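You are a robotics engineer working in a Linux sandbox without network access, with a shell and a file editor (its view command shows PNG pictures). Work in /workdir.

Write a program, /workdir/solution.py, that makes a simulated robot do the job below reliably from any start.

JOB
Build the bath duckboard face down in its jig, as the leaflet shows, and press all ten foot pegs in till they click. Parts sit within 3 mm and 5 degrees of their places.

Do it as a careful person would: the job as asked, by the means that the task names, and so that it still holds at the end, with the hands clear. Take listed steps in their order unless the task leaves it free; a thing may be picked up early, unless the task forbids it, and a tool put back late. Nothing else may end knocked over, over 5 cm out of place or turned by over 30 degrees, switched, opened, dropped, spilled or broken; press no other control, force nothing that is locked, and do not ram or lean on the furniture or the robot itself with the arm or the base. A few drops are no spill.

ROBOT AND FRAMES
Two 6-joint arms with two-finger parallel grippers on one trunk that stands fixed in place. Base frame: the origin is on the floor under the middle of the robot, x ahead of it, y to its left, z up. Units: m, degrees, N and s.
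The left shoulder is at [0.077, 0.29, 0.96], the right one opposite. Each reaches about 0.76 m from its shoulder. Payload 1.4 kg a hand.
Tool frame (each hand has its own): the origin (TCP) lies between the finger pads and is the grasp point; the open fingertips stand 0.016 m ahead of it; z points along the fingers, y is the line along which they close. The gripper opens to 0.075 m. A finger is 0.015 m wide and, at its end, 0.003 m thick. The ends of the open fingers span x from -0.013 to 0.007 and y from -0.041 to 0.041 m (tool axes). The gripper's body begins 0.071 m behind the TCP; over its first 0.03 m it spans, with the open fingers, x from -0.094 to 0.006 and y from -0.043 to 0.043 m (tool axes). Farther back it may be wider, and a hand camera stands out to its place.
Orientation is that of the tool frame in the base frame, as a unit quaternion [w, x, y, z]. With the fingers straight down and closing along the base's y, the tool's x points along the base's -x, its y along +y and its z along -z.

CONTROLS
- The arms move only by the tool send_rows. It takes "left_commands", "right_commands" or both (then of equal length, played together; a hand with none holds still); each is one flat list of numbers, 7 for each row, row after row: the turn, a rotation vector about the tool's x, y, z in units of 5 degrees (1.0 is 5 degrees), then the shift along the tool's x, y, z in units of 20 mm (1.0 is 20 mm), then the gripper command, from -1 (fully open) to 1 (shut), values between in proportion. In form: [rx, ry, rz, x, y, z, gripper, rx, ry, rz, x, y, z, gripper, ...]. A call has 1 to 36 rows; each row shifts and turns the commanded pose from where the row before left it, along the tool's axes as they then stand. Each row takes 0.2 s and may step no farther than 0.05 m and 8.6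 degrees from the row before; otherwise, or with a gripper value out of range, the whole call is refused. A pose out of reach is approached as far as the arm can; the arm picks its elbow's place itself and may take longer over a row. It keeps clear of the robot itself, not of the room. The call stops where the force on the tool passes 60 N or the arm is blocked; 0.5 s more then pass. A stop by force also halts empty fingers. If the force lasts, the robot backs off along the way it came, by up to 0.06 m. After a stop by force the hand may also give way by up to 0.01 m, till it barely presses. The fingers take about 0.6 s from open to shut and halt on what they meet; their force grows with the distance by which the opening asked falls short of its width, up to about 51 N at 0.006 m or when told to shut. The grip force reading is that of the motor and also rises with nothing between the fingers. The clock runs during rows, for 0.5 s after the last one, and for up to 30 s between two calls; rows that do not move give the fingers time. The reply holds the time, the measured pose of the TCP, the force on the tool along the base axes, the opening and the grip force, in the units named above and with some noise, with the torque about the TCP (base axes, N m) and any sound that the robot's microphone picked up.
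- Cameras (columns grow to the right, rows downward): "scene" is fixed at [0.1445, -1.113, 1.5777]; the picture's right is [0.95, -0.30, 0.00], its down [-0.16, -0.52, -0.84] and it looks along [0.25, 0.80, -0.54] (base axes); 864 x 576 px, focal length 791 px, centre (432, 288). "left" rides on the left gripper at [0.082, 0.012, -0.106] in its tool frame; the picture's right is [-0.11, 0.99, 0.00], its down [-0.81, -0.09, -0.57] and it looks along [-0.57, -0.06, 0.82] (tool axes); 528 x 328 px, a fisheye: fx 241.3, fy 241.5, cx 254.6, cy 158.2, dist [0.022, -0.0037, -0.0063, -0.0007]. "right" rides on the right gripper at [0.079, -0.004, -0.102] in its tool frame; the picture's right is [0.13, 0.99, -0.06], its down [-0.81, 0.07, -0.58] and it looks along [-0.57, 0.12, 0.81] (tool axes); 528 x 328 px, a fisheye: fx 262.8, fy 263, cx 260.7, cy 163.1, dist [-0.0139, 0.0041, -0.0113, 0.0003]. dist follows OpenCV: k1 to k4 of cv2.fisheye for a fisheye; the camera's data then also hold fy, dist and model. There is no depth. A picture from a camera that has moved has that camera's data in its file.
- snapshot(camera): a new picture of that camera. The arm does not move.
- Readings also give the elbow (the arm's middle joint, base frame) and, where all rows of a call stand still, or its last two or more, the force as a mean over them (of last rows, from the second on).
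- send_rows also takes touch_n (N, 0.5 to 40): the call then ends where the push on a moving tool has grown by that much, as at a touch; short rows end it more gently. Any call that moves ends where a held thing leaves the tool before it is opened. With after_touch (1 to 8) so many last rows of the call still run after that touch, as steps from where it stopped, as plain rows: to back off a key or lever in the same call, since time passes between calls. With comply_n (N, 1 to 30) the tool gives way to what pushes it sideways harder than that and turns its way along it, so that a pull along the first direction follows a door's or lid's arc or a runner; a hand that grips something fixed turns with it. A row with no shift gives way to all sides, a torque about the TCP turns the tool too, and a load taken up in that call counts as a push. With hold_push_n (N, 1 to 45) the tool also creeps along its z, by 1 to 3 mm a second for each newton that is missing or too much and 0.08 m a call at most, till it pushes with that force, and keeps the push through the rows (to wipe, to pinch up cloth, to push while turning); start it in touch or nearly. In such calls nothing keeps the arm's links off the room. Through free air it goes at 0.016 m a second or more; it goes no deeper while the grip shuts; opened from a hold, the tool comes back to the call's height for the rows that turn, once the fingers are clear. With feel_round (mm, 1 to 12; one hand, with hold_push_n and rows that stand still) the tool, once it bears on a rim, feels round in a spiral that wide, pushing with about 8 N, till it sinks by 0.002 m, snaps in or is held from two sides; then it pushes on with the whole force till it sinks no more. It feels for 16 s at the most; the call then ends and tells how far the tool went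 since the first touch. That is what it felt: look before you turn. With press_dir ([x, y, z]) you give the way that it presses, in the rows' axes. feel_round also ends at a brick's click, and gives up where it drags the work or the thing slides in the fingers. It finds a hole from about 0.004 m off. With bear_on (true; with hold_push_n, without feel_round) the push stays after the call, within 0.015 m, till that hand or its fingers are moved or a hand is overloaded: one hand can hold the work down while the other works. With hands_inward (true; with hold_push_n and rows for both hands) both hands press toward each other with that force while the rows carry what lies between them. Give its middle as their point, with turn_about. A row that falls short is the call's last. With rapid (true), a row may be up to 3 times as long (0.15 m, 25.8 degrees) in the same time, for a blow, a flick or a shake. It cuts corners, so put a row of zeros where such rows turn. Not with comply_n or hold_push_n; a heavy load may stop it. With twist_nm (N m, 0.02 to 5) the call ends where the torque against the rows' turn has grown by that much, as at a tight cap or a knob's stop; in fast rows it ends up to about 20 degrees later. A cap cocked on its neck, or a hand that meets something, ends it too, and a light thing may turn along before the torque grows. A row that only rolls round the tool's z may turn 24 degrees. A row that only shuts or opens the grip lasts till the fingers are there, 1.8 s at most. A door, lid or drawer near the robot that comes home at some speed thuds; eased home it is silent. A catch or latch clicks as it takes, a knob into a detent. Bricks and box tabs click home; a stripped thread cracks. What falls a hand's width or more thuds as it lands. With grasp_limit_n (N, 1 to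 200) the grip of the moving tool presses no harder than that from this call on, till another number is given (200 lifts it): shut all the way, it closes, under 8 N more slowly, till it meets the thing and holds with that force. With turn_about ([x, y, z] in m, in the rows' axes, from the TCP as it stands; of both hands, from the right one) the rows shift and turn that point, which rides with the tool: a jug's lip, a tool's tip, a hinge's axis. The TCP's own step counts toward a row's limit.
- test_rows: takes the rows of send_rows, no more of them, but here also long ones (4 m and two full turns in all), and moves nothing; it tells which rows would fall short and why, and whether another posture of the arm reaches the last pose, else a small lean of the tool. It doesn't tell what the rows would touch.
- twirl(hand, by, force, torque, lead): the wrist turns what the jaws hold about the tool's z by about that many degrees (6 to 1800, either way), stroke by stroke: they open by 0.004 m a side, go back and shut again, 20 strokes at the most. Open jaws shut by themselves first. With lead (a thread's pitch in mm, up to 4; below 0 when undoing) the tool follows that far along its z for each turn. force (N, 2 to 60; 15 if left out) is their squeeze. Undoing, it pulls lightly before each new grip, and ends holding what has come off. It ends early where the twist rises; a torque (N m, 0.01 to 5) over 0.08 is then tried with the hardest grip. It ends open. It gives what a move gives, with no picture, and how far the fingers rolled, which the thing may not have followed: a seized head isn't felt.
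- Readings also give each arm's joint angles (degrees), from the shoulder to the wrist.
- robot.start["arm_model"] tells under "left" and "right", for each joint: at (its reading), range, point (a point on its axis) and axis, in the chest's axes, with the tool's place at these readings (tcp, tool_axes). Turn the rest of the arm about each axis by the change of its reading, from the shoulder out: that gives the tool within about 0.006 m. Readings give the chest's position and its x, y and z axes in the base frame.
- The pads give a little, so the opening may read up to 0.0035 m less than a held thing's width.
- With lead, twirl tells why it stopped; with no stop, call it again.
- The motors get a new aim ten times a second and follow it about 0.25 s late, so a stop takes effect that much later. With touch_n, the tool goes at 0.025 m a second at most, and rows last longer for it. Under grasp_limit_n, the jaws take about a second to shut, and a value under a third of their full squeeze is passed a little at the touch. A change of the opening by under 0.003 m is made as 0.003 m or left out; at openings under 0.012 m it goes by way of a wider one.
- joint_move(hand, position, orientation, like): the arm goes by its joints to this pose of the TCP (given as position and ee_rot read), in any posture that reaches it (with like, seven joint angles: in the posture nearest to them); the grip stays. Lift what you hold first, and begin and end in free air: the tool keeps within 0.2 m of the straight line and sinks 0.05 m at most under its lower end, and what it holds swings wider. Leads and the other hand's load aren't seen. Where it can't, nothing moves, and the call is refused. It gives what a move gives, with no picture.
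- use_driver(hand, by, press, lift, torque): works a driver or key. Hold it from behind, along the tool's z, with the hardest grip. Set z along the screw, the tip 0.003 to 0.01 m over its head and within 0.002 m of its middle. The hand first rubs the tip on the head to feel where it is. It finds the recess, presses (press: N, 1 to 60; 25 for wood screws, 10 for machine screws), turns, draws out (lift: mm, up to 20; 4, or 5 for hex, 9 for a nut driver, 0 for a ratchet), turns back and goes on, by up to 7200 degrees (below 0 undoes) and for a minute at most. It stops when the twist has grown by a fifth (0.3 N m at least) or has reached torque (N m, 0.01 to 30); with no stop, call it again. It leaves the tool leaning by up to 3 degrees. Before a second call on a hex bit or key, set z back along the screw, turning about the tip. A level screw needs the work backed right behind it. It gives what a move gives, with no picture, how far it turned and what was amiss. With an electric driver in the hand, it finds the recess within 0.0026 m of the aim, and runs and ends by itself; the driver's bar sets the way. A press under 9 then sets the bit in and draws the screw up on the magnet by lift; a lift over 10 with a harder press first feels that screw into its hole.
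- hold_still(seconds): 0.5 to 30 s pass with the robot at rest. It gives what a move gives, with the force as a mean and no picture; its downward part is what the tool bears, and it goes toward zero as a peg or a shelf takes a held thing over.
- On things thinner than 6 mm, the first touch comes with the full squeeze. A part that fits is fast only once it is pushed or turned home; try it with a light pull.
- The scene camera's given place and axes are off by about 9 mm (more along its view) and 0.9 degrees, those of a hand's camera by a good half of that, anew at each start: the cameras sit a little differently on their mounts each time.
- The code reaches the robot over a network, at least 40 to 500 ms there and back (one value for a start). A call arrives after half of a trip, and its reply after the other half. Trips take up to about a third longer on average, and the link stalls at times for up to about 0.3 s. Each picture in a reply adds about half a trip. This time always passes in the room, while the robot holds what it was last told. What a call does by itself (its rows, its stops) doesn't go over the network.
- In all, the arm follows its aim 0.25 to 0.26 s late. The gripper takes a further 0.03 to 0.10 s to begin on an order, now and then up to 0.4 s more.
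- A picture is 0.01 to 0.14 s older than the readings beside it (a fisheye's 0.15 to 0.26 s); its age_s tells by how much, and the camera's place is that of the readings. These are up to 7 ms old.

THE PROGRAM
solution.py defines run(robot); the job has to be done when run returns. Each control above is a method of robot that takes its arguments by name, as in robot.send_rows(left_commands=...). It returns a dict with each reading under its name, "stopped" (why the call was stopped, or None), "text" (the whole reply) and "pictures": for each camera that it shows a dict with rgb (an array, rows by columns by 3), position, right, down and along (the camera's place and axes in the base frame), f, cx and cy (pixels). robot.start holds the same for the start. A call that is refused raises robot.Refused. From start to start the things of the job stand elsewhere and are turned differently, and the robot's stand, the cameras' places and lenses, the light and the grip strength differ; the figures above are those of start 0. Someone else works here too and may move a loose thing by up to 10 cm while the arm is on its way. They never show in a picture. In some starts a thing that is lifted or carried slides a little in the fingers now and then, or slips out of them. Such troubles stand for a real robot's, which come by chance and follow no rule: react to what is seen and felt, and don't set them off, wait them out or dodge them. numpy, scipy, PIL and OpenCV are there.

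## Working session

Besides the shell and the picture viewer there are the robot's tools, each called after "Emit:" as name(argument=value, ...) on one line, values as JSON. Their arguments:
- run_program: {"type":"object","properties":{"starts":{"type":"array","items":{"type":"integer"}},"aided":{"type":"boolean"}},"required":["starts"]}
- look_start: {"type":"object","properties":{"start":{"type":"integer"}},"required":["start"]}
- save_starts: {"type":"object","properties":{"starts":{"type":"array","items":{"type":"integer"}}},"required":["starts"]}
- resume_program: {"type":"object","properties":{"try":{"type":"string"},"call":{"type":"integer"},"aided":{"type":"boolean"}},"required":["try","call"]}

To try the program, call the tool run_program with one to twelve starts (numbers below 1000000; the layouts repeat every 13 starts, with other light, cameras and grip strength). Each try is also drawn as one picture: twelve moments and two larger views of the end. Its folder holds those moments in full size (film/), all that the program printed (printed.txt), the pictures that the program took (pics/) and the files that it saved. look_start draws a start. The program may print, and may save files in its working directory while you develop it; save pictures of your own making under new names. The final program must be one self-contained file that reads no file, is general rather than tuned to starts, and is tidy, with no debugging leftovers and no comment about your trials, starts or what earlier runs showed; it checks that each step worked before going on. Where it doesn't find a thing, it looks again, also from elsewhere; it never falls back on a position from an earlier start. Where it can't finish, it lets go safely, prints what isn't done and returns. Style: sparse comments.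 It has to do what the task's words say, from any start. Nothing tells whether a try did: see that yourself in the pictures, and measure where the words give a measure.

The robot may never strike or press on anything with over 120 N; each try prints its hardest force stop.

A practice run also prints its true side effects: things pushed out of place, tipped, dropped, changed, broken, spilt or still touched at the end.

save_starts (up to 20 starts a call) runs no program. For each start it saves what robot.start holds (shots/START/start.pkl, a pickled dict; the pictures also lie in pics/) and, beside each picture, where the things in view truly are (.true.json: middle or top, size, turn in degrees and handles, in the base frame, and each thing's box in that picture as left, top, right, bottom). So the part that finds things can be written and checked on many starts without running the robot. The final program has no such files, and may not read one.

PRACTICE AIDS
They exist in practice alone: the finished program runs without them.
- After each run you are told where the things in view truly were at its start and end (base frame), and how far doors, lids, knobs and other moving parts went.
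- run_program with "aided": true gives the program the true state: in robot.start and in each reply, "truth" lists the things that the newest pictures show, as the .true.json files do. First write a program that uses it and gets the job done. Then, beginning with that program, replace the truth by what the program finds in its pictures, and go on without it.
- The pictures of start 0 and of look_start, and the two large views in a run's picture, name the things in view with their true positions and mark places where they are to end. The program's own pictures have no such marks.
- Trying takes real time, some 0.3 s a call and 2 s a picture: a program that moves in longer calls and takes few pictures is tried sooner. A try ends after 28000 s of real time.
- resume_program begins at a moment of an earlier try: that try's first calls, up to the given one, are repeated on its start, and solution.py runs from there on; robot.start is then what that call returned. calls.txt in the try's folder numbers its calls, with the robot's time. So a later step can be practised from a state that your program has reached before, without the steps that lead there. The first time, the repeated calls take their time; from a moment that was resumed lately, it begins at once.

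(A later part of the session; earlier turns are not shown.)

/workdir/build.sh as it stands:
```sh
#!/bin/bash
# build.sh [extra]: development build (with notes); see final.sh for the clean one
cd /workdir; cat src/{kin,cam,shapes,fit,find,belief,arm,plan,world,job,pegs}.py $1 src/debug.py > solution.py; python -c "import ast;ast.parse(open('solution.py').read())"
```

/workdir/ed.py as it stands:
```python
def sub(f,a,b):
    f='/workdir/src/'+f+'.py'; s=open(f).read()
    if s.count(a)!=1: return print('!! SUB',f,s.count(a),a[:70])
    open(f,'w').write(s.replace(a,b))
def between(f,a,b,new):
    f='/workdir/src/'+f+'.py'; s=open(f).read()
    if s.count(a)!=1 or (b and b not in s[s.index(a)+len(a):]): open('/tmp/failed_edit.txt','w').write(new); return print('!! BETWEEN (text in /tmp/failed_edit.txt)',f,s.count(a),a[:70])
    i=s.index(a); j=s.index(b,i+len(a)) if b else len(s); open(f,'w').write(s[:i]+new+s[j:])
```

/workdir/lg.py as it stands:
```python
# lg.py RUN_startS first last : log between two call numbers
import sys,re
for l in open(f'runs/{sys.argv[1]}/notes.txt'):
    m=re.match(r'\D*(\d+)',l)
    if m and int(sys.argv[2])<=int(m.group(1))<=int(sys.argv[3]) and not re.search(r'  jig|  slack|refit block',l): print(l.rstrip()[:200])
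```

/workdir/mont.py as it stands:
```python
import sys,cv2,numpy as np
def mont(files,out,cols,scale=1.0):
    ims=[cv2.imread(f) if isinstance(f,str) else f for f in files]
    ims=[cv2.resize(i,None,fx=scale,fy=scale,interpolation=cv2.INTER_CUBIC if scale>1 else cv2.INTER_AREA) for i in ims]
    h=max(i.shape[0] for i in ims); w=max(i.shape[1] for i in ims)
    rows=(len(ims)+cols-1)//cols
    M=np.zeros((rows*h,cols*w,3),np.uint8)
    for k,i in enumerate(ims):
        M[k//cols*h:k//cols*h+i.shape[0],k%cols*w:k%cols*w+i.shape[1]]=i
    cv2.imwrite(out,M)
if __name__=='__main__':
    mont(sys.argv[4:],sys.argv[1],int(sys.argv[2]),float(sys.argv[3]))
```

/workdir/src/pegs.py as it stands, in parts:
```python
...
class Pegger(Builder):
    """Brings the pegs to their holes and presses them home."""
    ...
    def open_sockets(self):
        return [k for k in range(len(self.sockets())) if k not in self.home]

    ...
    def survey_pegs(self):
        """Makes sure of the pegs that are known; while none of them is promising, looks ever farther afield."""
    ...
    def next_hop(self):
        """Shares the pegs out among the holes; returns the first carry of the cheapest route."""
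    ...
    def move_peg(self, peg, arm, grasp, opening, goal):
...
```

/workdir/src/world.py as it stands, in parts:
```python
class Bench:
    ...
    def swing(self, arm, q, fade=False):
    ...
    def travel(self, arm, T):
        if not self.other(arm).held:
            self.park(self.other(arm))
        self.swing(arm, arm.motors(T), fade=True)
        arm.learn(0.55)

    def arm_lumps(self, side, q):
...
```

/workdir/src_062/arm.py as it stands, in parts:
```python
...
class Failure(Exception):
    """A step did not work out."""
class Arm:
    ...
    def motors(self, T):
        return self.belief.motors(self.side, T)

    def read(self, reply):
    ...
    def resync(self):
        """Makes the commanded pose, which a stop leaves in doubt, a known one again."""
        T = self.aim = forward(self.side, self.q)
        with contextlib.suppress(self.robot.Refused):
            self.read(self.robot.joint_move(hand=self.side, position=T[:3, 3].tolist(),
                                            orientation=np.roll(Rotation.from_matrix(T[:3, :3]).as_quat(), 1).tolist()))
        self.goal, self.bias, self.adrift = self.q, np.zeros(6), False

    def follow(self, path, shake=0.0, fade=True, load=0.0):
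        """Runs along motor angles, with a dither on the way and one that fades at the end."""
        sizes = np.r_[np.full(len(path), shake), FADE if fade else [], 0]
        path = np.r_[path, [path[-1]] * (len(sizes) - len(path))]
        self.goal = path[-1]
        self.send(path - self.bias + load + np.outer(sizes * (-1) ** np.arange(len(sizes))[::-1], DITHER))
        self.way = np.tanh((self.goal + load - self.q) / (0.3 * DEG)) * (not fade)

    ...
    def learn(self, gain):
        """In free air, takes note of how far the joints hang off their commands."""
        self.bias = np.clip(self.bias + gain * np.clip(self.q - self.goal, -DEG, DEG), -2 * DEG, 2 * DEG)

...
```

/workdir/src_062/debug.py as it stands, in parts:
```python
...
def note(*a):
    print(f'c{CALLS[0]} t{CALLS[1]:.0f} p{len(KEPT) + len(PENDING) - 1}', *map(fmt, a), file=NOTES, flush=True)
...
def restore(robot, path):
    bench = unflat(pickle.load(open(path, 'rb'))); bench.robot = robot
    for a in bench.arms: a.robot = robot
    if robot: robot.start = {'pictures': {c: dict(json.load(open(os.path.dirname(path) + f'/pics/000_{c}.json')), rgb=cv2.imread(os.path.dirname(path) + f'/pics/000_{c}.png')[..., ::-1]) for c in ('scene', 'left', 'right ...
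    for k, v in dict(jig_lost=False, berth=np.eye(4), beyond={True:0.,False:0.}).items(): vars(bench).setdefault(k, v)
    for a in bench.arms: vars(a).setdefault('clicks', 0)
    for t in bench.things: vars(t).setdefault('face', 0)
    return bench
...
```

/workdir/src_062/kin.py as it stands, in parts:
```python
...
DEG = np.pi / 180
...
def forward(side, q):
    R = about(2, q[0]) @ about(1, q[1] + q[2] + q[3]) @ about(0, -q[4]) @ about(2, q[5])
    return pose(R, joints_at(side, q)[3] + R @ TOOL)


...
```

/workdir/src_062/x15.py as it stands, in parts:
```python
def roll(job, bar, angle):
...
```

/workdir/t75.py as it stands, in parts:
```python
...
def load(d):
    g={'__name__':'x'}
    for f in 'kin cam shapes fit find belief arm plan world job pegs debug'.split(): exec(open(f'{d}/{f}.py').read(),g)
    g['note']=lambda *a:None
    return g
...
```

```bash
cd /workdir; cut -c1-200 runs/063_start219/notes.txt | grep -v "  jig"; grep -v "  jig" runs/064_start221/notes.txt | cut -c1-200; python lg.py 062_start219 271 290 | cut -c1-160
```

```text
c5 t1359 p1 board 0.33 23 [-0.05 0.21 0.21 0.26 4.1 -0.78]
c10 t1375 p2   refit block 0.00 0 [0.00 0.00 0.00 0.00 0.00 0.00]
c10 t1375 p2 found peg U [462.6 172.3 789.4] [0.03 0.01 -1.00] 0.99 36
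c10 t1375 p2 found peg L [593.6 185.6 772.9] [-0.04 1.00 -0.00] 0.67 30
c12 t1382 p3   refit block 0.00 0 [0.00 0.00 0.00 0.00 0.00 0.00]
c12 t1382 p3 HOP U [462.5 172.3 794.4] left tilt 20.00 lean 0.00 open 32.00 1
c14 t1397 p4   refit batten 0.98 49 [-0.00 -0.00 -0.02 -0.04 0.48 -0.03]
c14 t1397 p4   refit peg 0.92 33 [-0.07 0.14 0.00 0.38 0.14 -0.51]
c16 t1404 p4 at grasp [0.09 0.19 0.27 1.1 -1.3 0.39] dz -0.75
c17 t1405 p4 closed 14.80
c17 t1405 p4 hold [1.0 0.00 14.5] 19.89
c18 t1409 p4 push 15 [-1.3 -1.4 -1.0] [0.67 1.2 14.9]  0
c19 t1412 p4 push 19 [-3.1 -1.3 -4.4] [-0.22 0.98 15.9]  0
c20 t1416 p4 push 22 [-3.8 -1.4 -5.0] [1.9 0.31 17.1]  0
c21 t1419 p4 push 24 [-5.7 -1.2 -6.7] [2.4 0.46 20.3]  0
c22 t1422 p4 push 24 [-3.9 -1.3 -5.5] [-0.35 0.41 18.9]  0
c23 t1426 p4 push 27 [-6.6 -1.3 -7.6] [1.7 0.34 23.0]  0
c24 t1429 p4 push 27 [-6.7 -2.1 -7.4] [1.5 0.18 21.5]  0
c25 t1433 p4 push 31 [-7.9 -0.95 -9.9] [1.3 0.31 24.4]  0
c26 t1435 p4 eased [0.71 0.87 -0.37]
c27 t1435 p5   refit peg 1.00 11 [-0.35 2.4 0.00 -0.74 -0.22 1.3]
c31 t1446 p6 real 198.22 cpu 9.96
c4 t1461 p-1   slack right 0.00 0 [0.00 0.00 0.00 0.00 0.00 0.00] 0.00
c4 t1461 p-1   slack right 0.00 0 [0.00 0.00 0.00 0.00 0.00 0.00] 0.00
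c4 t1461 p0   refit block 0.73 41 [-0.03 -0.09 0.00 -1.3 1.5 -0.17]
c4 t1461 p0 found peg L [623.3 -301.2 761.0] [-0.05 -1.00 -0.00] 0.93 56
c7 t1472 p0   slack right 0.61 20 [-0.01 0.02 0.14 -1.2 0.73 0.66] 0.14
c9 t1477 p1 low 4.00 24.00 [5.9 0.34 5.6] [-0.04 0.10 -1.1 -0.15 0.09 -0.05] corner [102.8 27.5 5.6]
c10 t1478 p1 low 4.00 18.00 [6.6 0.61 8.5] [-0.04 -0.31 -0.83 -0.30 0.16 -0.04] corner [103.6 27.8 2.5]
c11 t1480 p1 low 4.00 12.00 [6.6 1.3 10.4] [0.05 -0.57 -0.76 -0.18 0.11 -0.05] corner [103.6 28.4 -1.6]
c12 t1481 p1 low 4.00 6.00 [7.5 0.52 10.3] [-0.06 -0.47 -0.92 -0.26 0.19 -0.10] corner [104.6 27.7 -7.6]
c13 t1483 p1 low 4.00 0.00 [6.2 0.46 9.8] [-0.04 -0.60 -0.58 -0.23 0.11 -0.03] corner [103.2 27.6 -14.2]
c14 t1484 p1 low 4.00 -4.00 [6.8 0.68 10.6] [-0.04 -0.64 -0.67 -0.21 0.17 -0.03] corner [103.8 27.9 -17.4]
c15 t1484 p1   slack right 0.64 23 [-0.00 -0.00 0.40 3.2 -2.3 -0.55] 0.54
c16 t1486 p2 closed 0.00
c17 t1489 p2 lifted 0.00
c19 t1493 p2   slack right 0.60 26 [-0.00 -0.01 -0.19 -0.52 0.67 -0.09] 0.03
c21 t1499 p3 low 10.00 24.00 [8.4 0.81 6.6] [0.03 0.32 -1.6 -0.34 -0.03 -0.09] corner [111.4 27.8 6.6]
c22 t1500 p3 low 10.00 18.00 [8.0 1.1 8.7] [0.04 0.35 -2.2 0.44 0.02 0.02] corner [111.0 28.2 2.6]
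c23 t1501 p3 low 10.00 12.00 [9.8 0.87 11.3] [0.00 0.34 -2.7 0.64 0.01 0.01] corner [112.9 27.9 -0.70]
c24 t1502 p3 low 10.00 6.00 [9.2 0.89 11.1] [0.01 0.20 -2.4 0.56 0.01 -0.03] corner [112.3 27.9 -7.0]
c25 t1503 p3 low 10.00 0.00 [8.2 0.89 9.7] [0.02 -0.05 -1.6 0.11 0.01 -0.02] corner [111.2 28.0 -14.3]
c26 t1505 p3 low 10.00 -4.00 [6.5 0.84 7.1] [0.03 0.29 -1.9 0.58 0.01 0.03] corner [109.4 28.0 -20.9]
c27 t1505 p3   slack right 0.63 22 [0.05 0.01 0.74 2.7 -2.8 0.10] 0.63
c28 t1507 p4 closed 0.00
c29 t1510 p4 lifted 0.00
c31 t1514 p4   slack right 0.46 19 [0.03 0.01 -0.03 1.2 -0.11 0.10] 0.06
c33 t1519 p5 low 16.00 24.00 [7.2 0.64 5.5] [-0.01 0.31 -1.4 -0.34 0.06 -0.05] corner [116.2 27.7 5.5]
c34 t1520 p5 low 16.00 18.00 [9.0 1.5 10.4] [0.05 -0.04 -1.6 -0.23 0.06 -0.03] corner [118.2 28.5 4.4]
c35 t1522 p5 low 16.00 12.00 [7.9 1.2 7.1] [0.03 0.52 -2.2 0.27 0.07 0.02] corner [116.9 28.3 -4.9]
c36 t1523 p5 low 16.00 6.00 [7.6 0.83 8.8] [0.00 0.56 -2.7 0.95 0.07 -0.03] corner [116.5 27.9 -9.2]
c37 t1525 p5 low 16.00 0.00 [8.2 1.3 10.0] [0.04 0.35 -2.5 0.76 0.07 -0.02] corner [117.2 28.3 -14.0]
c38 t1526 p5 low 16.00 -4.00 [10.0 0.96 12.5] [-0.00 0.24 -2.8 0.77 0.07 -0.03] corner [119.1 28.0 -15.5]
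c39 t1526 p5   slack right 0.67 22 [-0.01 -0.02 0.42 3.7 -1.5 -0.73] 0.57
c40 t1529 p6 closed 0.00
c41 t1531 p6 lifted 0.00
c43 t1535 p6   slack right 0.63 17 [-0.00 0.01 -0.24 -0.62 0.16 0.12] 0.03
c45 t1541 p7 low 8.00 24.00 [9.7 0.44 12.4] [0.06 -0.22 -1.7 -0.12 0.02 0.01] corner [110.9 -28.6 12.3]
c46 t1542 p7 low 8.00 18.00 [7.0 0.31 9.2] [0.05 -0.05 -1.5 0.25 0.00 -0.02] corner [107.9 -28.6 3.1]
c47 t1543 p7 low 8.00 12.00 [8.3 0.72 9.8] [0.10 -0.06 -1.6 0.02 -0.04 0.06] corner [109.4 -28.3 -2.2]
c48 t1544 p7 low 8.00 6.00 [8.8 -0.21 9.8] [0.00 0.07 -1.9 0.15 0.01 -0.03] corner [109.9 -29.2 -8.2]
c49 t1546 p7 low 8.00 0.00 [8.8 0.75 9.3] [0.11 0.08 -1.7 0.06 -0.04 0.00] corner [109.8 -28.3 -14.8]
c50 t1547 p7 low 8.00 -4.00 [9.0 0.35 10.2] [0.06 0.07 -1.9 0.28 -0.00 -0.01] corner [110.0 -28.7 -17.9]
c51 t1547 p7   slack right 0.67 18 [-0.03 -0.01 -0.03 2.2 -2.3 -0.80] 0.38
c52 t1550 p8 closed 0.00
c53 t1552 p8 lifted 0.00
c54 t1552 p8   slack right 0.65 17 [0.00 0.01 -0.47 -1.9 0.13 0.57] 0.23
c54 t1552 p9 real 97.77 cpu 3.91
c271 t851 p81 CHECKPOINT peg5
c271 t851 p81 routes [4.6 10.6 10.6 11.9 14.2]
c271 t851 p81 HOP U [474.8 -177.7 774.7] left tilt 40.00 lean 0.00 open 32.00 0
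c273 t866 p82   refit peg 1.00 22 [-0.75 -0.11 0.00 0.60 1.3 -2.1]
c275 t872 p82 at grasp [-0.06 0.51 0.23 0.79 0.37 -0.26] dz -0.31
c276 t874 p82 closed 13.90
c276 t874 p82 hold [3.8 0.00 15.9] 39.22
c277 t876 p82 drawn [0.90 1.3 5.0]
c278 t880 p82 drawn [0.31 0.96 4.5]
c279 t883 p82 drawn [-0.69 0.33 6.3]
c280 t887 p82 drawn [-2.4 2.0 9.5]
c281 t893 p82 FAILED the peg sticks fast 13.90
c288 t915 p83 routes [10.6 10.6 11.7 14.2]
c288 t915 p83 HOP L [612.1 -255.5 749.2] right tilt 24.74 lean 8.00 open 32.00 lay-by
c290 t931 p84   refit peg 0.85 47 [0.03 -0.41 -0.00 -1.7 2.3 0.92]
```

```bash
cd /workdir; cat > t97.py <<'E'
from dev import *
for n in ['slat','batten']+[f'peg{k}' for k in range(1,10)]:
    j=restore(None,f'runs/062_start221/{n}.pkl'); print(n,*[(a.bias/DEG).round(2) for a in j.arms])
E
python t97.py; grep -E "SAID|ASTRAY|STOP|at grasp|HOP|laid" runs/062_start221/notes.txt | grep -v "heard: snap" | cut -c1-190 | tail -60; grep -v -E "send_rows|snapshot" runs/062_start221/calls.txt
```

```text
slat [ 0.12 -0.31  1.32 -0.89  0.04  0.05] [ 0.    0.32 -0.23  0.27  0.06 -0.1 ]
batten [ 0.23  0.08  0.29 -0.12 -0.14  0.14] [-0.13  0.44 -0.44  0.4   0.1  -0.18]
peg1 [ 0.23  0.08  0.29 -0.12 -0.14  0.14] [ 0.02  0.62 -0.86  0.54  0.01 -0.13]
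peg2 [ 0.23  0.08  0.29 -0.12 -0.14  0.14] [-0.04  0.58 -0.9   0.61 -0.01 -0.16]
peg3 [ 0.23  0.08  0.29 -0.12 -0.14  0.14] [-0.16  0.67 -1.34  1.1   0.12 -0.25]
peg4 [ 0.23  0.08  0.29 -0.12 -0.14  0.14] [-0.12  0.58 -0.89  0.54  0.07 -0.24]
peg5 [ 0.23  0.08  0.29 -0.12 -0.14  0.14] [ 0.06  1.15 -1.64  0.9   0.07  0.01]
peg6 [ 0.23  0.08  0.29 -0.12 -0.14  0.14] [ 0.01  0.62 -1.3   0.89  0.1  -0.24]
peg7 [ 0.23  0.08  0.29 -0.12 -0.14  0.14] [ 0.    0.71 -1.37  0.82  0.18 -0.24]
peg8 [-0.01  0.16  0.11 -0.16  0.18 -0.04] [-0.12  0.65 -1.45  0.97  0.23 -0.24]
peg9 [-0.02  0.36 -0.07 -0.07  0.01 -0.04] [-0.13  0.92 -1.45  1.03  0.2  -0.23]
c54 t208 p19 at grasp [-0.03 -0.19 -0.02 -0.36 -0.11 0.64] open 49.14
c119 t366 p47 at grasp [0.10 0.07 -0.01 0.59 1.0 -0.48] open 41.13
c134 t408 p52 at grasp [-0.00 -0.19 0.01 -1.7 0.45 -0.82] open 49.13
c152 t456 p59 at grasp [-0.01 -0.37 0.04 -3.4 1.0 -1.6] open 47.13
c166 t494 p64 at grasp [0.16 0.16 0.06 0.76 0.04 0.98] open 49.13
c185 t553 p70 at grasp [-0.02 -0.07 -0.12 -1.1 1.2 0.11] open 41.35
c199 t590 p75 at grasp [0.22 0.36 -0.11 1.6 -0.30 1.6] open 41.35
c212 t639 p76 at grasp [0.31 0.03 0.00 0.21 -0.18 0.51] open 41.35
c243 t731 p88 HOP U [461.6 -289.9 787.0] right tilt 40.00 lean 0.00 open 32.00 3
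c248 t756 p89 at grasp [0.15 0.48 0.00 0.19 -1.5 -1.3] dz 0.90
c260 t787 p91 HOP U [506.3 -288.0 787.1] right tilt 35.00 lean 0.00 open 32.00 2
c264 t807 p92 at grasp [0.02 -0.06 0.09 0.98 -0.46 -0.58] dz -0.08
c276 t837 p94 HOP U [508.3 -333.5 787.0] right tilt 25.00 lean 0.00 open 32.00 1
c280 t857 p95 at grasp [-0.08 0.03 0.19 -0.67 0.27 -0.95] dz 1.14
c292 t887 p97 HOP U [463.5 -335.6 787.1] right tilt 20.00 lean 0.00 open 32.00 0
c296 t907 p98 at grasp [0.08 0.10 0.02 0.82 0.16 -0.80] dz 0.47
c308 t936 p100 HOP L [600.2 -392.6 756.0] right tilt -35.00 lean 0.00 open 32.00 4
c313 t960 p101 at grasp [-0.73 -0.00 -0.47 1.7 3.7 -1.9] dz 2.53
c374 t1097 p106 HOP U [504.2 -242.4 787.1] right tilt 35.00 lean 0.00 open 32.00 5
c378 t1118 p107 at grasp [-0.13 0.12 -0.03 0.63 0.73 -1.9] dz 1.19
c390 t1148 p109 HOP U [459.7 -244.3 787.1] right tilt 40.00 lean 0.00 open 32.00 6
c394 t1168 p110 at grasp [-0.31 0.45 -0.04 1.3 1.9 -0.70] dz -0.29
c406 t1199 p112 HOP L [665.6 -241.6 759.8] right tilt 39.53 lean 8.00 open 32.00 lay-by
c410 t1218 p113 at grasp [-0.36 -0.03 0.18 -1.0 2.8 -1.6] dz 2.24
c415 t1235 p113 laid [0.72 -3.4 -0.05] [290.7 76.5 753.1] [-0.50 -0.87 0.00]
c422 t1257 p114 HOP L [293.5 78.7 755.9] left tilt -35.00 lean 0.00 open 32.00 9
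c426 t1281 p115 at grasp [-0.33 0.21 0.09 1.1 0.95 0.93] dz -0.11
c439 t1313 p117 HOP L [576.5 -374.3 759.2] right tilt 9.90 lean 8.00 open 32.00 lay-by
c445 t1341 p118 at grasp [-0.29 -0.63 0.03 -2.6 2.7 2.3] dz -1.46
c449 t1356 p118 laid [3.2 -0.09 0.54] [293.1 79.9 753.6] [-0.87 -0.50 -0.01]
c456 t1379 p119 HOP L [292.5 79.9 757.5] left tilt -35.00 lean 0.00 open 32.00 8
c460 t1400 p120 at grasp [-0.24 0.29 -0.08 -1.0 0.82 2.0] dz -2.22
c478 t1444 p122 HOP L [623.9 -295.2 759.6] right tilt 24.74 lean -8.00 open 26.00 lay-by
c484 t1471 p123 at grasp [-0.11 -1.2 0.14 -7.2 1.6 -0.77] dz 3.49
c490 t1488 p124 HOP L [622.9 -299.0 758.6] right tilt 25.00 lean 0.00 open 26.00 lay-by
c495 t1510 p125 at grasp [0.06 -1.7 -0.09 -11.1 -0.68 -3.1] dz 7.45
c614 t1934 p175 HOP L [624.7 -299.3 758.2] right tilt 25.00 lean 0.00 open 26.00 lay-by
c618 t1955 p176 at grasp [0.02 -1.0 0.11 -7.0 -1.7 -3.6] dz 6.20
```

```bash
cd /workdir; cat > t98.py <<'E'
from dev import *
for d in sorted(glob.glob('runs/0[56][1289]_start*')):
    if int(d[5:8])<58 or not os.path.exists(d+'/peg5.pkl'): continue
    jm=[int(l.split()[0]) for l in open(d+'/calls.txt') if 'joint_move' in l]
    B=[]
    for n in ['slat','batten']+[f'peg{k}' for k in range(1,11)]:
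        if os.path.exists(f'{d}/{n}.pkl'):
            j=pickle.load(open(f'{d}/{n}.pkl','rb')); B.append([a['bias']/DEG for a in j['arms']])
    B=np.array(B); print(d[5:].ljust(16),'L',B[:2,0].mean(0).round(1),'R',B[2:8,1].mean(0).round(1),'max',np.abs(B).max((0,2)).round(1),jm[:3])
E
python t98.py; sed -n 30,85p src/kin.py
```

```text
058_start196     L [-0.1 -0.   0.6 -0.2  0.2 -0.1] R [ 0.1 -0.1  0.7 -0.2 -0.2  0.2] max [0.6 1.2] []
058_start197     L [ 0.   0.5  0.1 -0.1  0.2 -0.1] R [ 0.2 -0.1  0.8 -0.7 -0.2  0.2] max [0.5 1.8] []
058_start198     L [ 0.1  0.2  0.1  0.1  0.  -0.2] R [-0.3 -0.1  0.2  0.3  0.1 -0.3] max [0.7 1.2] []
058_start199     L [-0.   0.3  0.5 -0.5  0.2 -0.3] R [ 0.   0.3  0.2 -0.4 -0.1  0. ] max [1.2 0.7] []
058_start200     L [ 0.3  0.1  0.5 -0.2 -0.2  0.2] R [ 0.   0.9 -0.9  0.5  0.   0.1] max [1.4 2. ] []
058_start201     L [-0.   0.3  0.2  0.1 -0.2  0.1] R [-0.  -0.2  0.9 -0.4 -0.  -0. ] max [0.4 1.3] []
058_start202     L [ 0.2  0.6 -0.5  0.   0.1  0.1] R [ 0.1 -0.3  1.1 -0.4 -0.1  0.1] max [1.2 1.6] [475, 478]
058_start203     L [ 0.   0.5 -0.2 -0.2  0.  -0. ] R [-0.2  0.4 -0.2  0.   0.3 -0.1] max [0.8 0.9] []
059_start204     L [-0.   0.1  0.3 -0.1  0.  -0. ] R [ 0.4 -0.2  0.8 -0.5  0.3 -0.1] max [0.5 1.3] [89, 154, 184]
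059_start205     L [-0.1 -0.1  0.4 -0.1  0.2 -0.2] R [-0.4  0.7 -0.4 -0.   0.6  0.1] max [0.7 1.5] [110]
059_start206     L [-0.1 -0.2 -0.3  0.7 -0.1 -0.1] R [-0.1  0.   0.1  0.4 -0.  -0.2] max [0.8 0.9] []
059_start207     L [ 0.  -0.2  1.3 -0.6 -0.1  0. ] R [ 0.  -0.5  1.2 -0.5  0.1 -0.1] max [1.5 1.8] []
059_start208     L [-0.1  0.2  0.1  0.2  0.1 -0. ] R [ 0.   0.1  0.4  0.   0.  -0.2] max [0.9 1.2] []
059_start209     L [-0.2 -0.2  0.9 -0.2 -0.1 -0.2] R [-0.  -0.3  0.4  0.2  0.1 -0. ] max [1.2 0.8] []
059_start210     L [ 0.1 -0.   0.1  0.3  0.1  0. ] R [ 0.2  0.7  0.  -0.5 -0.2 -0. ] max [0.6 1.6] []
059_start211     L [ 0.1  0.   0.2 -0.   0.   0. ] R [-0.4  0.2  0.6 -0.6  0.3 -0.1] max [0.4 0.8] []
061_start130008  L [ 0.1  0.4  0.1 -0.4 -0.1  0. ] R [-0.   0.3 -0.   0.1 -0.1 -0.2] max [0.5 0.4] []
061_start18205   L [ 0.   0.6 -0.3 -0.  -0.1 -0.1] R [ 0.3  0.1 -0.3  0.3 -0.1  0.1] max [0.7 0.6] []
061_start260009  L [ 0.1  0.3 -0.3  0.5 -0.1  0.2] R [-0.2  0.2  0.5 -0.4  0.2 -0.2] max [1.  1.3] []
061_start390010  L [ 0.1  0.1 -0.1  0.2 -0.   0.1] R [-0.3  0.6  0.5 -0.2  0.5  0.1] max [0.9 0.6] [72]
061_start39006   L [-0.   0.4  0.  -0.1 -0.1 -0.1] R [-0.1  0.1  0.4 -0.3  0.2 -0. ] max [0.8 0.5] []
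061_start520011  L [ 0.  -0.3  1.1 -0.5 -0.1  0. ] R [ 0.  -0.3  0.5  0.1  0.1  0.1] max [1.3 1.5] []
061_start5204    L [ 0.1  0.3 -0.4  0.5 -0.2  0.1] R [-0.3  0.2  0.4 -0.3  0.1 -0.2] max [0.9 0.5] [382]
061_start78007   L [-0.1 -0.1  0.6 -0.4  0.3 -0.2] R [ 0.  -0.1  1.  -0.6  0.   0.1] max [1.  1.6] []
062_start212     L [ 0.1  0.2  1.3 -1.   0.1 -0.1] R [0.  0.1 0.1 0.1 0.  0. ] max [1.6 0.5] []
062_start215     L [-0.2  0.   1.2 -0.7  0.  -0.3] R [ 0.  -0.1  0.4  0.1 -0.  -0.1] max [1.3 0.9] []
062_start216     L [-0.1 -0.1  1.2 -0.7 -0.  -0. ] R [ 0.2  0.1  0.7 -0.4 -0.   0.1] max [1.2 0.9] []
062_start219     L [-0.   0.1  0.2 -0.2  0.1 -0.1] R [-0.2 -0.4  0.8  0.   0.3 -0.2] max [0.5 1.1] [425, 429, 447]
062_start220     L [ 0.2 -0.5  1.5 -0.7  0.   0.1] R [-0.1  0.5 -0.3  0.  -0.4 -0.3] max [1.6 0.9] []
062_start221     L [ 0.2 -0.1  0.8 -0.5 -0.   0.1] R [-0.   0.7 -1.2  0.8  0.1 -0.2] max [1.3 1.6] []
062_start222     L [-0.2  0.7 -0.6  0.5  0.1 -0.1] R [ 0.  -0.2  0.1  0.5 -0.1 -0.1] max [0.7 0.9] []
062_start223     L [-0.1 -0.2  0.7 -0.1  0.1 -0.2] R [-0.2  0.1  0.1  0.  -0.1 -0.2] max [0.9 1.1] []
    return cv2.Rodrigues(np.asarray(vector, float))[0]


def rotvec(matrix):
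    return Rotation.from_matrix(matrix).as_rotvec()


def wrap(angle, period=2 * np.pi):
    return (angle + period / 2) % period - period / 2


def heading(yaw):
    return np.array([np.cos(yaw), np.sin(yaw), 0.0])


def pose(R, p):
    T = np.zeros(np.broadcast_shapes(np.shape(R)[:-2], np.shape(p)[:-1]) + (4, 4))
    T[..., :3, :3], T[..., :3, 3], T[..., 3, 3] = R, p, 1
    return T


def apply(T, points):
    return np.asarray(points) @ np.swapaxes(T[..., :3, :3], -1, -2) + (T[:3, 3] if T.ndim == 2 else T[..., None, :3, 3])


def nudge(step):
    return pose(rot(step[:3]), step[3:6])


def six(T):
    return np.r_[rotvec(T[:3, :3]), T[:3, 3]]


def shift(vector):
    return pose(np.eye(3), vector)


def spin(yaw):
    return pose(about(2, yaw), np.zeros(3))


def yaw_of(T):
    return np.arctan2(T[1, 0], T[0, 0])


def about(axis, angle):
    """Turns about a base axis (0, 1 or 2), for one angle or an array of them."""
    angle = np.asarray(angle, float)
    i, j = (axis + 1) % 3, (axis + 2) % 3
    R = np.zeros(angle.shape + (3, 3))
    R[..., axis, axis] = 1
    R[..., i, i] = R[..., j, j] = np.cos(angle)
    R[..., j, i], R[..., i, j] = np.sin(angle), -np.sin(angle)
    return R
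```

```bash
cd /workdir && cat > src/x28.py <<'E'


def run(robot):
    job = Pegger(robot)
    for arm in job.arms:
        sign = 1 if arm.side == "left" else -1
        for synced in (0, 1):
            if synced:
                arm.resync()
            for q in ([20, 10, 100, 60, 0, 0], [20, 35, 80, 30, 0, 0], [20, 50, 50, 45, 0, 0], [0, 20, 120, -20, 0, 0]):
                q = np.array(q) * DEG * [sign, 1, 1, 1, 1, 1]
                arm.follow(np.linspace(arm.goal, q, 14)[1:])
                first = (arm.q - q) / DEG
                arm.follow(q[None])
                note(arm.side, synced, q / DEG, first, (arm.q - q) / DEG, (forward(arm.side, arm.q) - forward(arm.side, q))[:3, 3] * 1000)
E
./build.sh src/x28.py
```

```text
(no output)
```

Emit:
run_program(starts=[221,207])

```text
start 221: the program ran to its end; ended at 143 s after 34 calls; force stops 0; side effects: none; picture: runs/065_start221/film.png
truly, at the start (base frame, m): duckboard jig middle [0.567, 0.061, 0.767], turned -85.0 degrees; cypress slat middle [0.37, 0.131, 0.751], turned -92.0 degrees; cypress slat middle [0.555, 0.273, 0.759], turned 180.0 degrees; cypress slat middle [0.533, 0.326, 0.759], turned 177.0 degrees; cypress slat middle [0.528, 0.405, 0.759], turned -180.0 degrees; cypress slat middle [0.534, 0.454, 0.759], turned -178.0 degrees; notched batten middle [0.54, -0.126, 0.761], turned 86.0 degrees; notched batten middle [0.46, -0.178, 0.761], turned -88.0 degrees; foot peg middle [0.464, -0.247, 0.772], turned -90.0 degrees; foot peg middle [0.466, -0.292, 0.772], turned 45.0 degrees; foot peg middle [0.467, -0.338, 0.772], turned -88.0 degrees; foot peg middle [0.509, -0.245, 0.772], turned 10.0 degrees; foot peg middle [0.51, -0.291, 0.772], turned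 -132.0 degrees; foot peg middle [0.512, -0.336, 0.772], turned 178.0 degrees; foot peg middle [0.664, -0.231, 0.76], turned 123.0 degrees; foot peg middle [0.629, -0.313, 0.76], turned -100.0 degrees
truly, at the end (base frame, m): duckboard jig middle [0.567, 0.061, 0.767], turned -85.0 degrees; cypress slat middle [0.37, 0.131, 0.751], turned -92.0 degrees; cypress slat middle [0.555, 0.273, 0.759], turned 180.0 degrees; cypress slat middle [0.533, 0.326, 0.759], turned 177.0 degrees; cypress slat middle [0.528, 0.405, 0.759], turned -180.0 degrees; cypress slat middle [0.534, 0.454, 0.759], turned -178.0 degrees; notched batten middle [0.54, -0.126, 0.761], turned 86.0 degrees; notched batten middle [0.46, -0.178, 0.761], turned -88.0 degrees; foot peg middle [0.464, -0.247, 0.772], turned -90.0 degrees; foot peg middle [0.466, -0.292, 0.772], turned 45.0 degrees; foot peg middle [0.467, -0.338, 0.772], turned -88.0 degrees; foot peg middle [0.509, -0.245, 0.772], turned 10.0 degrees; foot peg middle [0.51, -0.291, 0.772], turned -132.0 degrees; foot peg middle [0.512, -0.336, 0.772], turned 178.0 degrees; foot peg middle [0.664, -0.231, 0.76], turned 123.0 degrees; foot peg middle [0.611, -0.382, 0.755], turned -91.0 degrees

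start 207: the program ran to its end; ended at 142 s after 34 calls; force stops 0; side effects: none; picture: runs/065_start207/film.png
truly, at the start (base frame, m): duckboard jig middle [0.528, 0.011, 0.754], turned -102.0 degrees; cypress slat middle [0.567, 0.183, 0.746], turned 168.0 degrees; cypress slat middle [0.587, 0.256, 0.746], turned 167.0 degrees; cypress slat middle [0.59, 0.306, 0.746], turned 166.0 degrees; cypress slat middle [0.604, 0.361, 0.746], turned -9.0 degrees; cypress slat middle [0.618, 0.417, 0.746], turned 166.0 degrees; notched batten middle [0.472, -0.152, 0.748], turned 78.0 degrees; notched batten middle [0.459, -0.191, 0.748], turned 75.0 degrees; foot peg middle [0.363, -0.228, 0.758], turned 57.0 degrees; foot peg middle [0.353, -0.271, 0.758], turned 22.0 degrees; foot peg middle [0.342, -0.315, 0.758], turned -66.0 degrees; foot peg middle [0.406, -0.238, 0.758], turned 146.0 degrees; foot peg middle [0.395, -0.282, 0.758], turned -34.0 degrees; foot peg middle [0.385, -0.325, 0.758], turned -14.0 degrees; foot peg middle [0.411, -0.394, 0.74], turned -29.0 degrees; foot peg middle [0.452, -0.402, 0.74], turned -154.0 degrees
truly, at the end (base frame, m): duckboard jig middle [0.528, 0.011, 0.754], turned -102.0 degrees; cypress slat middle [0.567, 0.183, 0.746], turned 168.0 degrees; cypress slat middle [0.587, 0.256, 0.746], turned 167.0 degrees; cypress slat middle [0.59, 0.306, 0.746], turned 166.0 degrees; cypress slat middle [0.604, 0.361, 0.746], turned -9.0 degrees; cypress slat middle [0.618, 0.417, 0.746], turned 166.0 degrees; notched batten middle [0.472, -0.152, 0.748], turned 78.0 degrees; notched batten middle [0.459, -0.191, 0.748], turned 75.0 degrees; foot peg middle [0.363, -0.228, 0.758], turned 57.0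 degrees; foot peg middle [0.353, -0.271, 0.758], turned 22.0 degrees; foot peg middle [0.342, -0.315, 0.758], turned -66.0 degrees; foot peg middle [0.406, -0.238, 0.758], turned 146.0 degrees; foot peg middle [0.395, -0.282, 0.758], turned -34.0 degrees; foot peg middle [0.385, -0.325, 0.758], turned -14.0 degrees; foot peg middle [0.411, -0.394, 0.74], turned -29.0 degrees; foot peg middle [0.452, -0.402, 0.74], turned -154.0 degrees
```

```bash
cd /workdir && cut -d' ' -f4- runs/065_start221/notes.txt runs/065_start207/notes.txt | cut -c1-170
```

```text
left 0 [20.0 10.0 100.0 60.0 0.00 0.00] [0.02 -0.03 0.28 -0.12 0.10 -0.03] [0.03 0.08 0.18 -0.13 0.12 -0.09] [-0.46 0.32 -1.2]
left 0 [20.0 35.0 80.0 30.0 0.00 0.00] [-0.09 0.22 0.18 -0.32 0.12 0.02] [-0.03 0.15 0.31 -0.13 0.00 0.02] [-0.95 -0.57 -2.9]
left 0 [20.0 50.0 50.0 45.0 0.00 0.00] [0.03 0.17 -0.49 0.32 0.09 0.06] [0.03 0.50 0.29 0.08 0.11 0.02] [-1.8 0.05 -6.7]
left 0 [0.00 20.0 120.0 -20.0 0.00 0.00] [-0.06 0.09 0.25 -0.08 0.12 -0.03] [0.19 0.32 0.11 -0.11 -0.08 0.08] [-0.63 1.5 -3.1]
left 1 [20.0 10.0 100.0 60.0 0.00 0.00] [-0.08 -0.01 0.39 -0.40 0.06 -0.14] [-0.11 0.15 0.10 0.07 -0.09 -0.11] [-0.46 -1.1 -1.2]
left 1 [20.0 35.0 80.0 30.0 0.00 0.00] [-0.20 0.14 0.28 0.07 0.00 0.01] [-0.01 0.31 0.08 0.19 -0.02 0.03] [-1.3 -0.61 -3.5]
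left 1 [20.0 50.0 50.0 45.0 0.00 0.00] [0.16 0.14 -0.19 0.09 0.01 -0.00] [0.00 0.32 0.52 -0.18 -0.12 -0.02] [-1.2 -0.80 -5.9]
left 1 [0.00 20.0 120.0 -20.0 0.00 0.00] [0.09 0.19 0.31 -0.09 0.06 -0.08] [0.17 0.39 0.16 -0.43 0.07 0.02] [-0.10 1.7 -3.0]
right 0 [-20.0 10.0 100.0 60.0 0.00 0.00] [0.07 0.20 -0.01 0.01 0.08 0.09] [-0.09 -0.03 0.28 -0.07 0.11 -0.20] [-1.1 0.02 -1.1]
right 0 [-20.0 35.0 80.0 30.0 0.00 0.00] [0.11 0.14 0.03 0.00 0.07 -0.10] [-0.02 0.56 -0.17 0.21 0.01 -0.04] [-0.62 0.03 -4.3]
right 0 [-20.0 50.0 50.0 45.0 0.00 0.00] [0.06 0.34 0.51 -0.31 0.07 0.03] [-0.13 0.50 -0.08 0.01 0.19 -0.19] [-0.42 -0.81 -4.4]
right 0 [-0.00 20.0 120.0 -20.0 0.00 0.00] [0.03 0.01 0.31 -0.01 0.00 -0.05] [-0.04 0.16 -0.11 0.20 0.01 -0.13] [-0.11 -0.45 -1.2]
right 1 [-20.0 10.0 100.0 60.0 0.00 0.00] [0.11 0.20 -0.21 0.21 0.10 -0.11] [0.02 0.13 0.04 0.12 -0.11 0.01] [-0.77 0.08 -0.85]
right 1 [-20.0 35.0 80.0 30.0 0.00 0.00] [0.13 0.10 -0.03 0.18 0.18 -0.19] [-0.01 0.36 -0.23 0.10 0.00 -0.10] [0.27 -0.32 -1.9]
right 1 [-20.0 50.0 50.0 45.0 0.00 0.00] [0.07 0.18 -0.18 0.23 -0.23 0.01] [0.05 0.46 -0.01 -0.09 0.00 -0.30] [0.14 0.24 -4.3]
right 1 [-0.00 20.0 120.0 -20.0 0.00 0.00] [-0.00 0.11 0.07 0.01 0.10 -0.20] [0.02 0.23 0.10 0.12 -0.15 0.00] [-1.1 -0.27 -3.0]
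real 101.13 cpu 0.26
left 0 [20.0 10.0 100.0 60.0 0.00 0.00] [0.15 0.10 0.21 0.08 -0.08 -0.09] [0.18 0.16 0.07 0.18 -0.10 -0.09] [-1.3 0.19 -1.1]
left 0 [20.0 35.0 80.0 30.0 0.00 0.00] [0.03 0.21 -0.00 0.19 0.10 -0.20] [0.11 0.01 0.31 0.01 -0.07 0.09] [-1.7 0.25 -2.0]
left 0 [20.0 50.0 50.0 45.0 0.00 0.00] [0.10 0.38 -0.28 0.54 -0.19 -0.03] [0.08 -0.13 0.81 -0.38 0.08 -0.19] [-1.6 0.33 -3.1]
left 0 [0.00 20.0 120.0 -20.0 0.00 0.00] [-0.05 0.28 0.00 -0.00 -0.01 -0.03] [-0.00 -0.08 0.31 -0.20 -0.01 -0.18] [-1.0 -0.22 -0.78]
left 1 [20.0 10.0 100.0 60.0 0.00 0.00] [0.07 0.10 0.11 0.01 -0.01 -0.13] [0.21 -0.18 0.41 -0.01 -0.11 -0.05] [-2.0 0.11 -0.86]
left 1 [20.0 35.0 80.0 30.0 0.00 0.00] [-0.05 -0.10 0.28 -0.00 0.22 -0.22] [0.03 0.25 -0.01 0.09 0.11 0.02] [-0.73 0.43 -2.3]
left 1 [20.0 50.0 50.0 45.0 0.00 0.00] [0.21 -0.02 0.20 -0.08 -0.01 -0.09] [-0.00 0.52 0.41 -0.40 0.18 -0.27] [-0.37 0.17 -6.8]
left 1 [0.00 20.0 120.0 -20.0 0.00 0.00] [0.08 0.68 -0.30 -0.29 0.08 -0.18] [0.20 0.22 0.09 -0.02 -0.22 0.02] [-0.67 1.1 -2.4]
right 0 [-20.0 10.0 100.0 60.0 0.00 0.00] [0.06 0.13 0.22 -0.09 -0.18 -0.16] [0.10 0.08 0.00 0.03 -0.31 -0.07] [-0.28 -0.32 -0.44]
right 0 [-20.0 35.0 80.0 30.0 0.00 0.00] [0.05 -0.09 0.19 0.18 0.00 -0.01] [-0.12 0.08 0.10 0.11 0.22 -0.07] [-1.1 -0.14 -1.5]
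right 0 [-20.0 50.0 50.0 45.0 0.00 0.00] [0.06 0.21 0.19 -0.01 0.11 -0.11] [0.18 -0.04 0.28 -0.29 0.09 0.00] [0.85 1.9 -0.83]
right 0 [-0.00 20.0 120.0 -20.0 0.00 0.00] [-0.04 0.01 0.36 -0.33 0.10 0.01] [0.01 0.34 0.09 -0.20 0.08 -0.03] [-0.32 0.29 -2.9]
right 1 [-20.0 10.0 100.0 60.0 0.00 0.00] [-0.07 -0.05 0.29 0.00 -0.03 -0.31] [-0.01 0.01 0.23 -0.01 -0.11 -0.11] [-1.1 -0.06 -1.0]
right 1 [-20.0 35.0 80.0 30.0 0.00 0.00] [-0.09 0.09 0.31 0.12 0.21 -0.11] [0.00 0.21 -0.04 0.07 0.18 -0.12] [-0.11 0.50 -1.7]
right 1 [-20.0 50.0 50.0 45.0 0.00 0.00] [-0.17 0.47 -0.62 0.49 0.10 -0.21] [0.08 0.04 -0.06 0.13 -0.10 -0.19] [-0.17 0.41 -0.23]
right 1 [-0.00 20.0 120.0 -20.0 0.00 0.00] [0.23 0.20 0.32 -0.29 -0.32 0.00] [0.13 0.21 0.10 -0.01 -0.18 -0.03] [-0.74 0.60 -2.4]
real 102.57 cpu 0.26
```

```bash
cd /workdir && cat > e22.py <<'E'
from ed import *
between('arm','''            if self.reply["stopped"]:''','''    def follow(''','''            if self.reply["stopped"] or "out of reach" in self.reply["text"]:
                reason = self.reply["stopped"] or "a pose was out of reach"
                note("STOP", reason)
                self.halt()
                raise Failure(reason)

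    def resync(self):
        """Makes the commanded pose, which drifts over many rows, a known one again."""
        turn = np.roll(Rotation.from_matrix(self.aim[:3, :3]).as_quat(), 1)
        note("resync")
        with contextlib.suppress(self.robot.Refused):
            self.read(self.robot.joint_move(hand=self.side, position=self.aim[:3, 3].tolist(), orientation=turn.tolist(),
                                            like=list(map(float, self.reply[self.side + "_joint angles"]))))
            note("synced", (self.q - self.goal) / DEG, self.bias / DEG)

    def halt(self):
        self.aim, self.goal = forward(self.side, self.q), self.q
        self.resync()

''')
E
grep -n "adrift\|resync\|\.learn(" src/{arm,world,job,pegs,main}.py
```

```text
src/arm.py:25:        self.held, self.hold, self.adrift, self.clicks = None, None, False, 0
src/arm.py:60:                self.aim, self.goal, self.adrift = forward(self.side, self.q), self.q, True
src/arm.py:63:                self.resync()
src/arm.py:66:    def resync(self):
src/arm.py:72:        self.goal, self.bias, self.adrift = self.q, np.zeros(6), False
src/arm.py:107:        self.learn(0.3)
src/world.py:74:            if arm.adrift:
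src/world.py:75:                arm.resync()
src/world.py:80:            arm.adrift = True
src/world.py:94:        arm.learn(0.55)
```

```bash
cd /workdir && cat > e22.py <<'E'
from ed import *
between('arm','''                self.resync()''','''    def follow(''','''                self.adrift = True
                self.resync()
                raise Failure("a pose was out of reach")

    def resync(self):
        """Makes the commanded pose, which drifts over many rows and is in doubt after a stop, a known one again."""
        if self.adrift:
            self.aim, self.goal, self.bias, self.adrift = forward(self.side, self.q), self.q, np.zeros(6), False
        orientation = np.roll(Rotation.from_matrix(self.aim[:3, :3]).as_quat(), 1).tolist()
        with contextlib.suppress(self.robot.Refused):
            self.read(self.robot.joint_move(hand=self.side, position=self.aim[:3, 3].tolist(), orientation=orientation,
                                            like=list(map(float, self.reply[self.side + "_joint angles"]))))
            note("  synced", (self.q - self.goal) / DEG, self.bias / DEG)

''')
sub('world','''        self.swing(arm, arm.motors(T), fade=True)
        arm.learn(0.55)
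''','''        if not arm.held:
            arm.resync()
        self.swing(arm, arm.motors(T), fade=True)
        arm.learn(0.4)
''')
E
python e22.py; cat > src/x29.py <<'E'


def run(robot):
    job = restore(robot, '/workdir/runs/062_start221/peg9.pkl')
    for arm in job.arms:
        arm.bias = np.array([0, 0.2, 0.15, 0, 0, 0]) * DEG
    for _ in range(4):
        if not job.open_sockets():
            break
        with contextlib.suppress(Failure):
            job.survey_pegs()
            job.move_peg(*job.next_hop())
        if len(job.snags) > 3:
            break
    print(job.clicked)
E
./build.sh src/x29.py; python -c "
from dev import *
print(restore(None,'runs/062_start221/peg9.pkl').snags)"; grep -n "def reluctance" -B6 -A6 src/job.py
```

```text
[array([0.3635, 0.1322, 0.7627])]
129-        with contextlib.suppress(Failure):
130-            self.look_over([bar for bar in self.loose(kind) if self.in_jig(bar)], [3, 1, 1.5, 5, 5, 6])
131-
132-    def snags_at(self, T):
133-        return sum(norm(T[:3, 3] - spot) < 0.03 for spot in self.snags)
134-
135:    def reluctance(self, T, keys):
136-        """Costs that grow with each failure at a place, and differ by key so that something else is tried."""
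137-        snags = self.snags_at(T)
138-        return snags * (snags + 0.75 + 0.75 * np.sin(1000 * snags * keys))
139-
140-    def plan_carry(self, arm, bar, start, seat, rolls, lean):
141-        """The best way from a pose to a seat, with the tool in the bar's frame and the bar in the seat's."""
```

Emit:
resume_program(try="062_start221", call=478)

```text
start 221: the program ran to its end; ended at 1557 s after 37 calls; force stops 0; side effects: the hand isn't clear of db foot7; picture: runs/066_start221/film.png
truly, at the start (base frame, m): duckboard jig middle [0.567, 0.061, 0.767], turned -85.0 degrees; cypress slat middle [0.37, 0.131, 0.751], turned -92.0 degrees; cypress slat middle [0.555, 0.273, 0.759], turned 180.0 degrees; cypress slat middle [0.533, 0.326, 0.759], turned 177.0 degrees; cypress slat middle [0.528, 0.405, 0.759], turned -180.0 degrees; cypress slat middle [0.534, 0.454, 0.759], turned -178.0 degrees; notched batten middle [0.54, -0.126, 0.761], turned 86.0 degrees; notched batten middle [0.46, -0.178, 0.761], turned -88.0 degrees; foot peg middle [0.464, -0.247, 0.772], turned -90.0 degrees; foot peg middle [0.466, -0.292, 0.772], turned 45.0 degrees; foot peg middle [0.467, -0.338, 0.772], turned -88.0 degrees; foot peg middle [0.509, -0.245, 0.772], turned 10.0 degrees; foot peg middle [0.51, -0.291, 0.772], turned -132.0 degrees; foot peg middle [0.512, -0.336, 0.772], turned 178.0 degrees; foot peg middle [0.664, -0.231, 0.76], turned 123.0 degrees; foot peg middle [0.629, -0.313, 0.76], turned -100.0 degrees
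truly, at the end (base frame, m): duckboard jig middle [0.566, 0.061, 0.767], turned -85.0 degrees; cypress slat middle [0.647, 0.068, 0.769], turned -85.0 degrees; cypress slat middle [0.484, 0.053, 0.769], turned 95.0 degrees; cypress slat middle [0.525, 0.057, 0.769], turned 95.0 degrees; cypress slat middle [0.606, 0.065, 0.769], turned 95.0 degrees; cypress slat middle [0.566, 0.06, 0.769], turned 95.0 degrees; notched batten middle [0.56, 0.123, 0.78], turned -85.0 degrees; notched batten middle [0.571, -0.002, 0.78], turned -85.0 degrees; foot peg middle [0.519, 0.12, 0.784], turned -61.0 degrees; foot peg middle [0.612, 0.002, 0.784], turned 69.0 degrees; foot peg middle [0.49, -0.01, 0.784], turned -58.0 degrees; foot peg middle [0.479, 0.116, 0.784], turned 45.0 degrees; foot peg middle [0.571, -0.003, 0.784], turned -102.0 degrees; foot peg middle [0.531, -0.006, 0.784], turned -154.0 degrees; foot peg middle [0.641, 0.131, 0.783], turned 174.0 degrees; foot peg middle [0.56, 0.123, 0.783], turned -107.0 degrees
10
```

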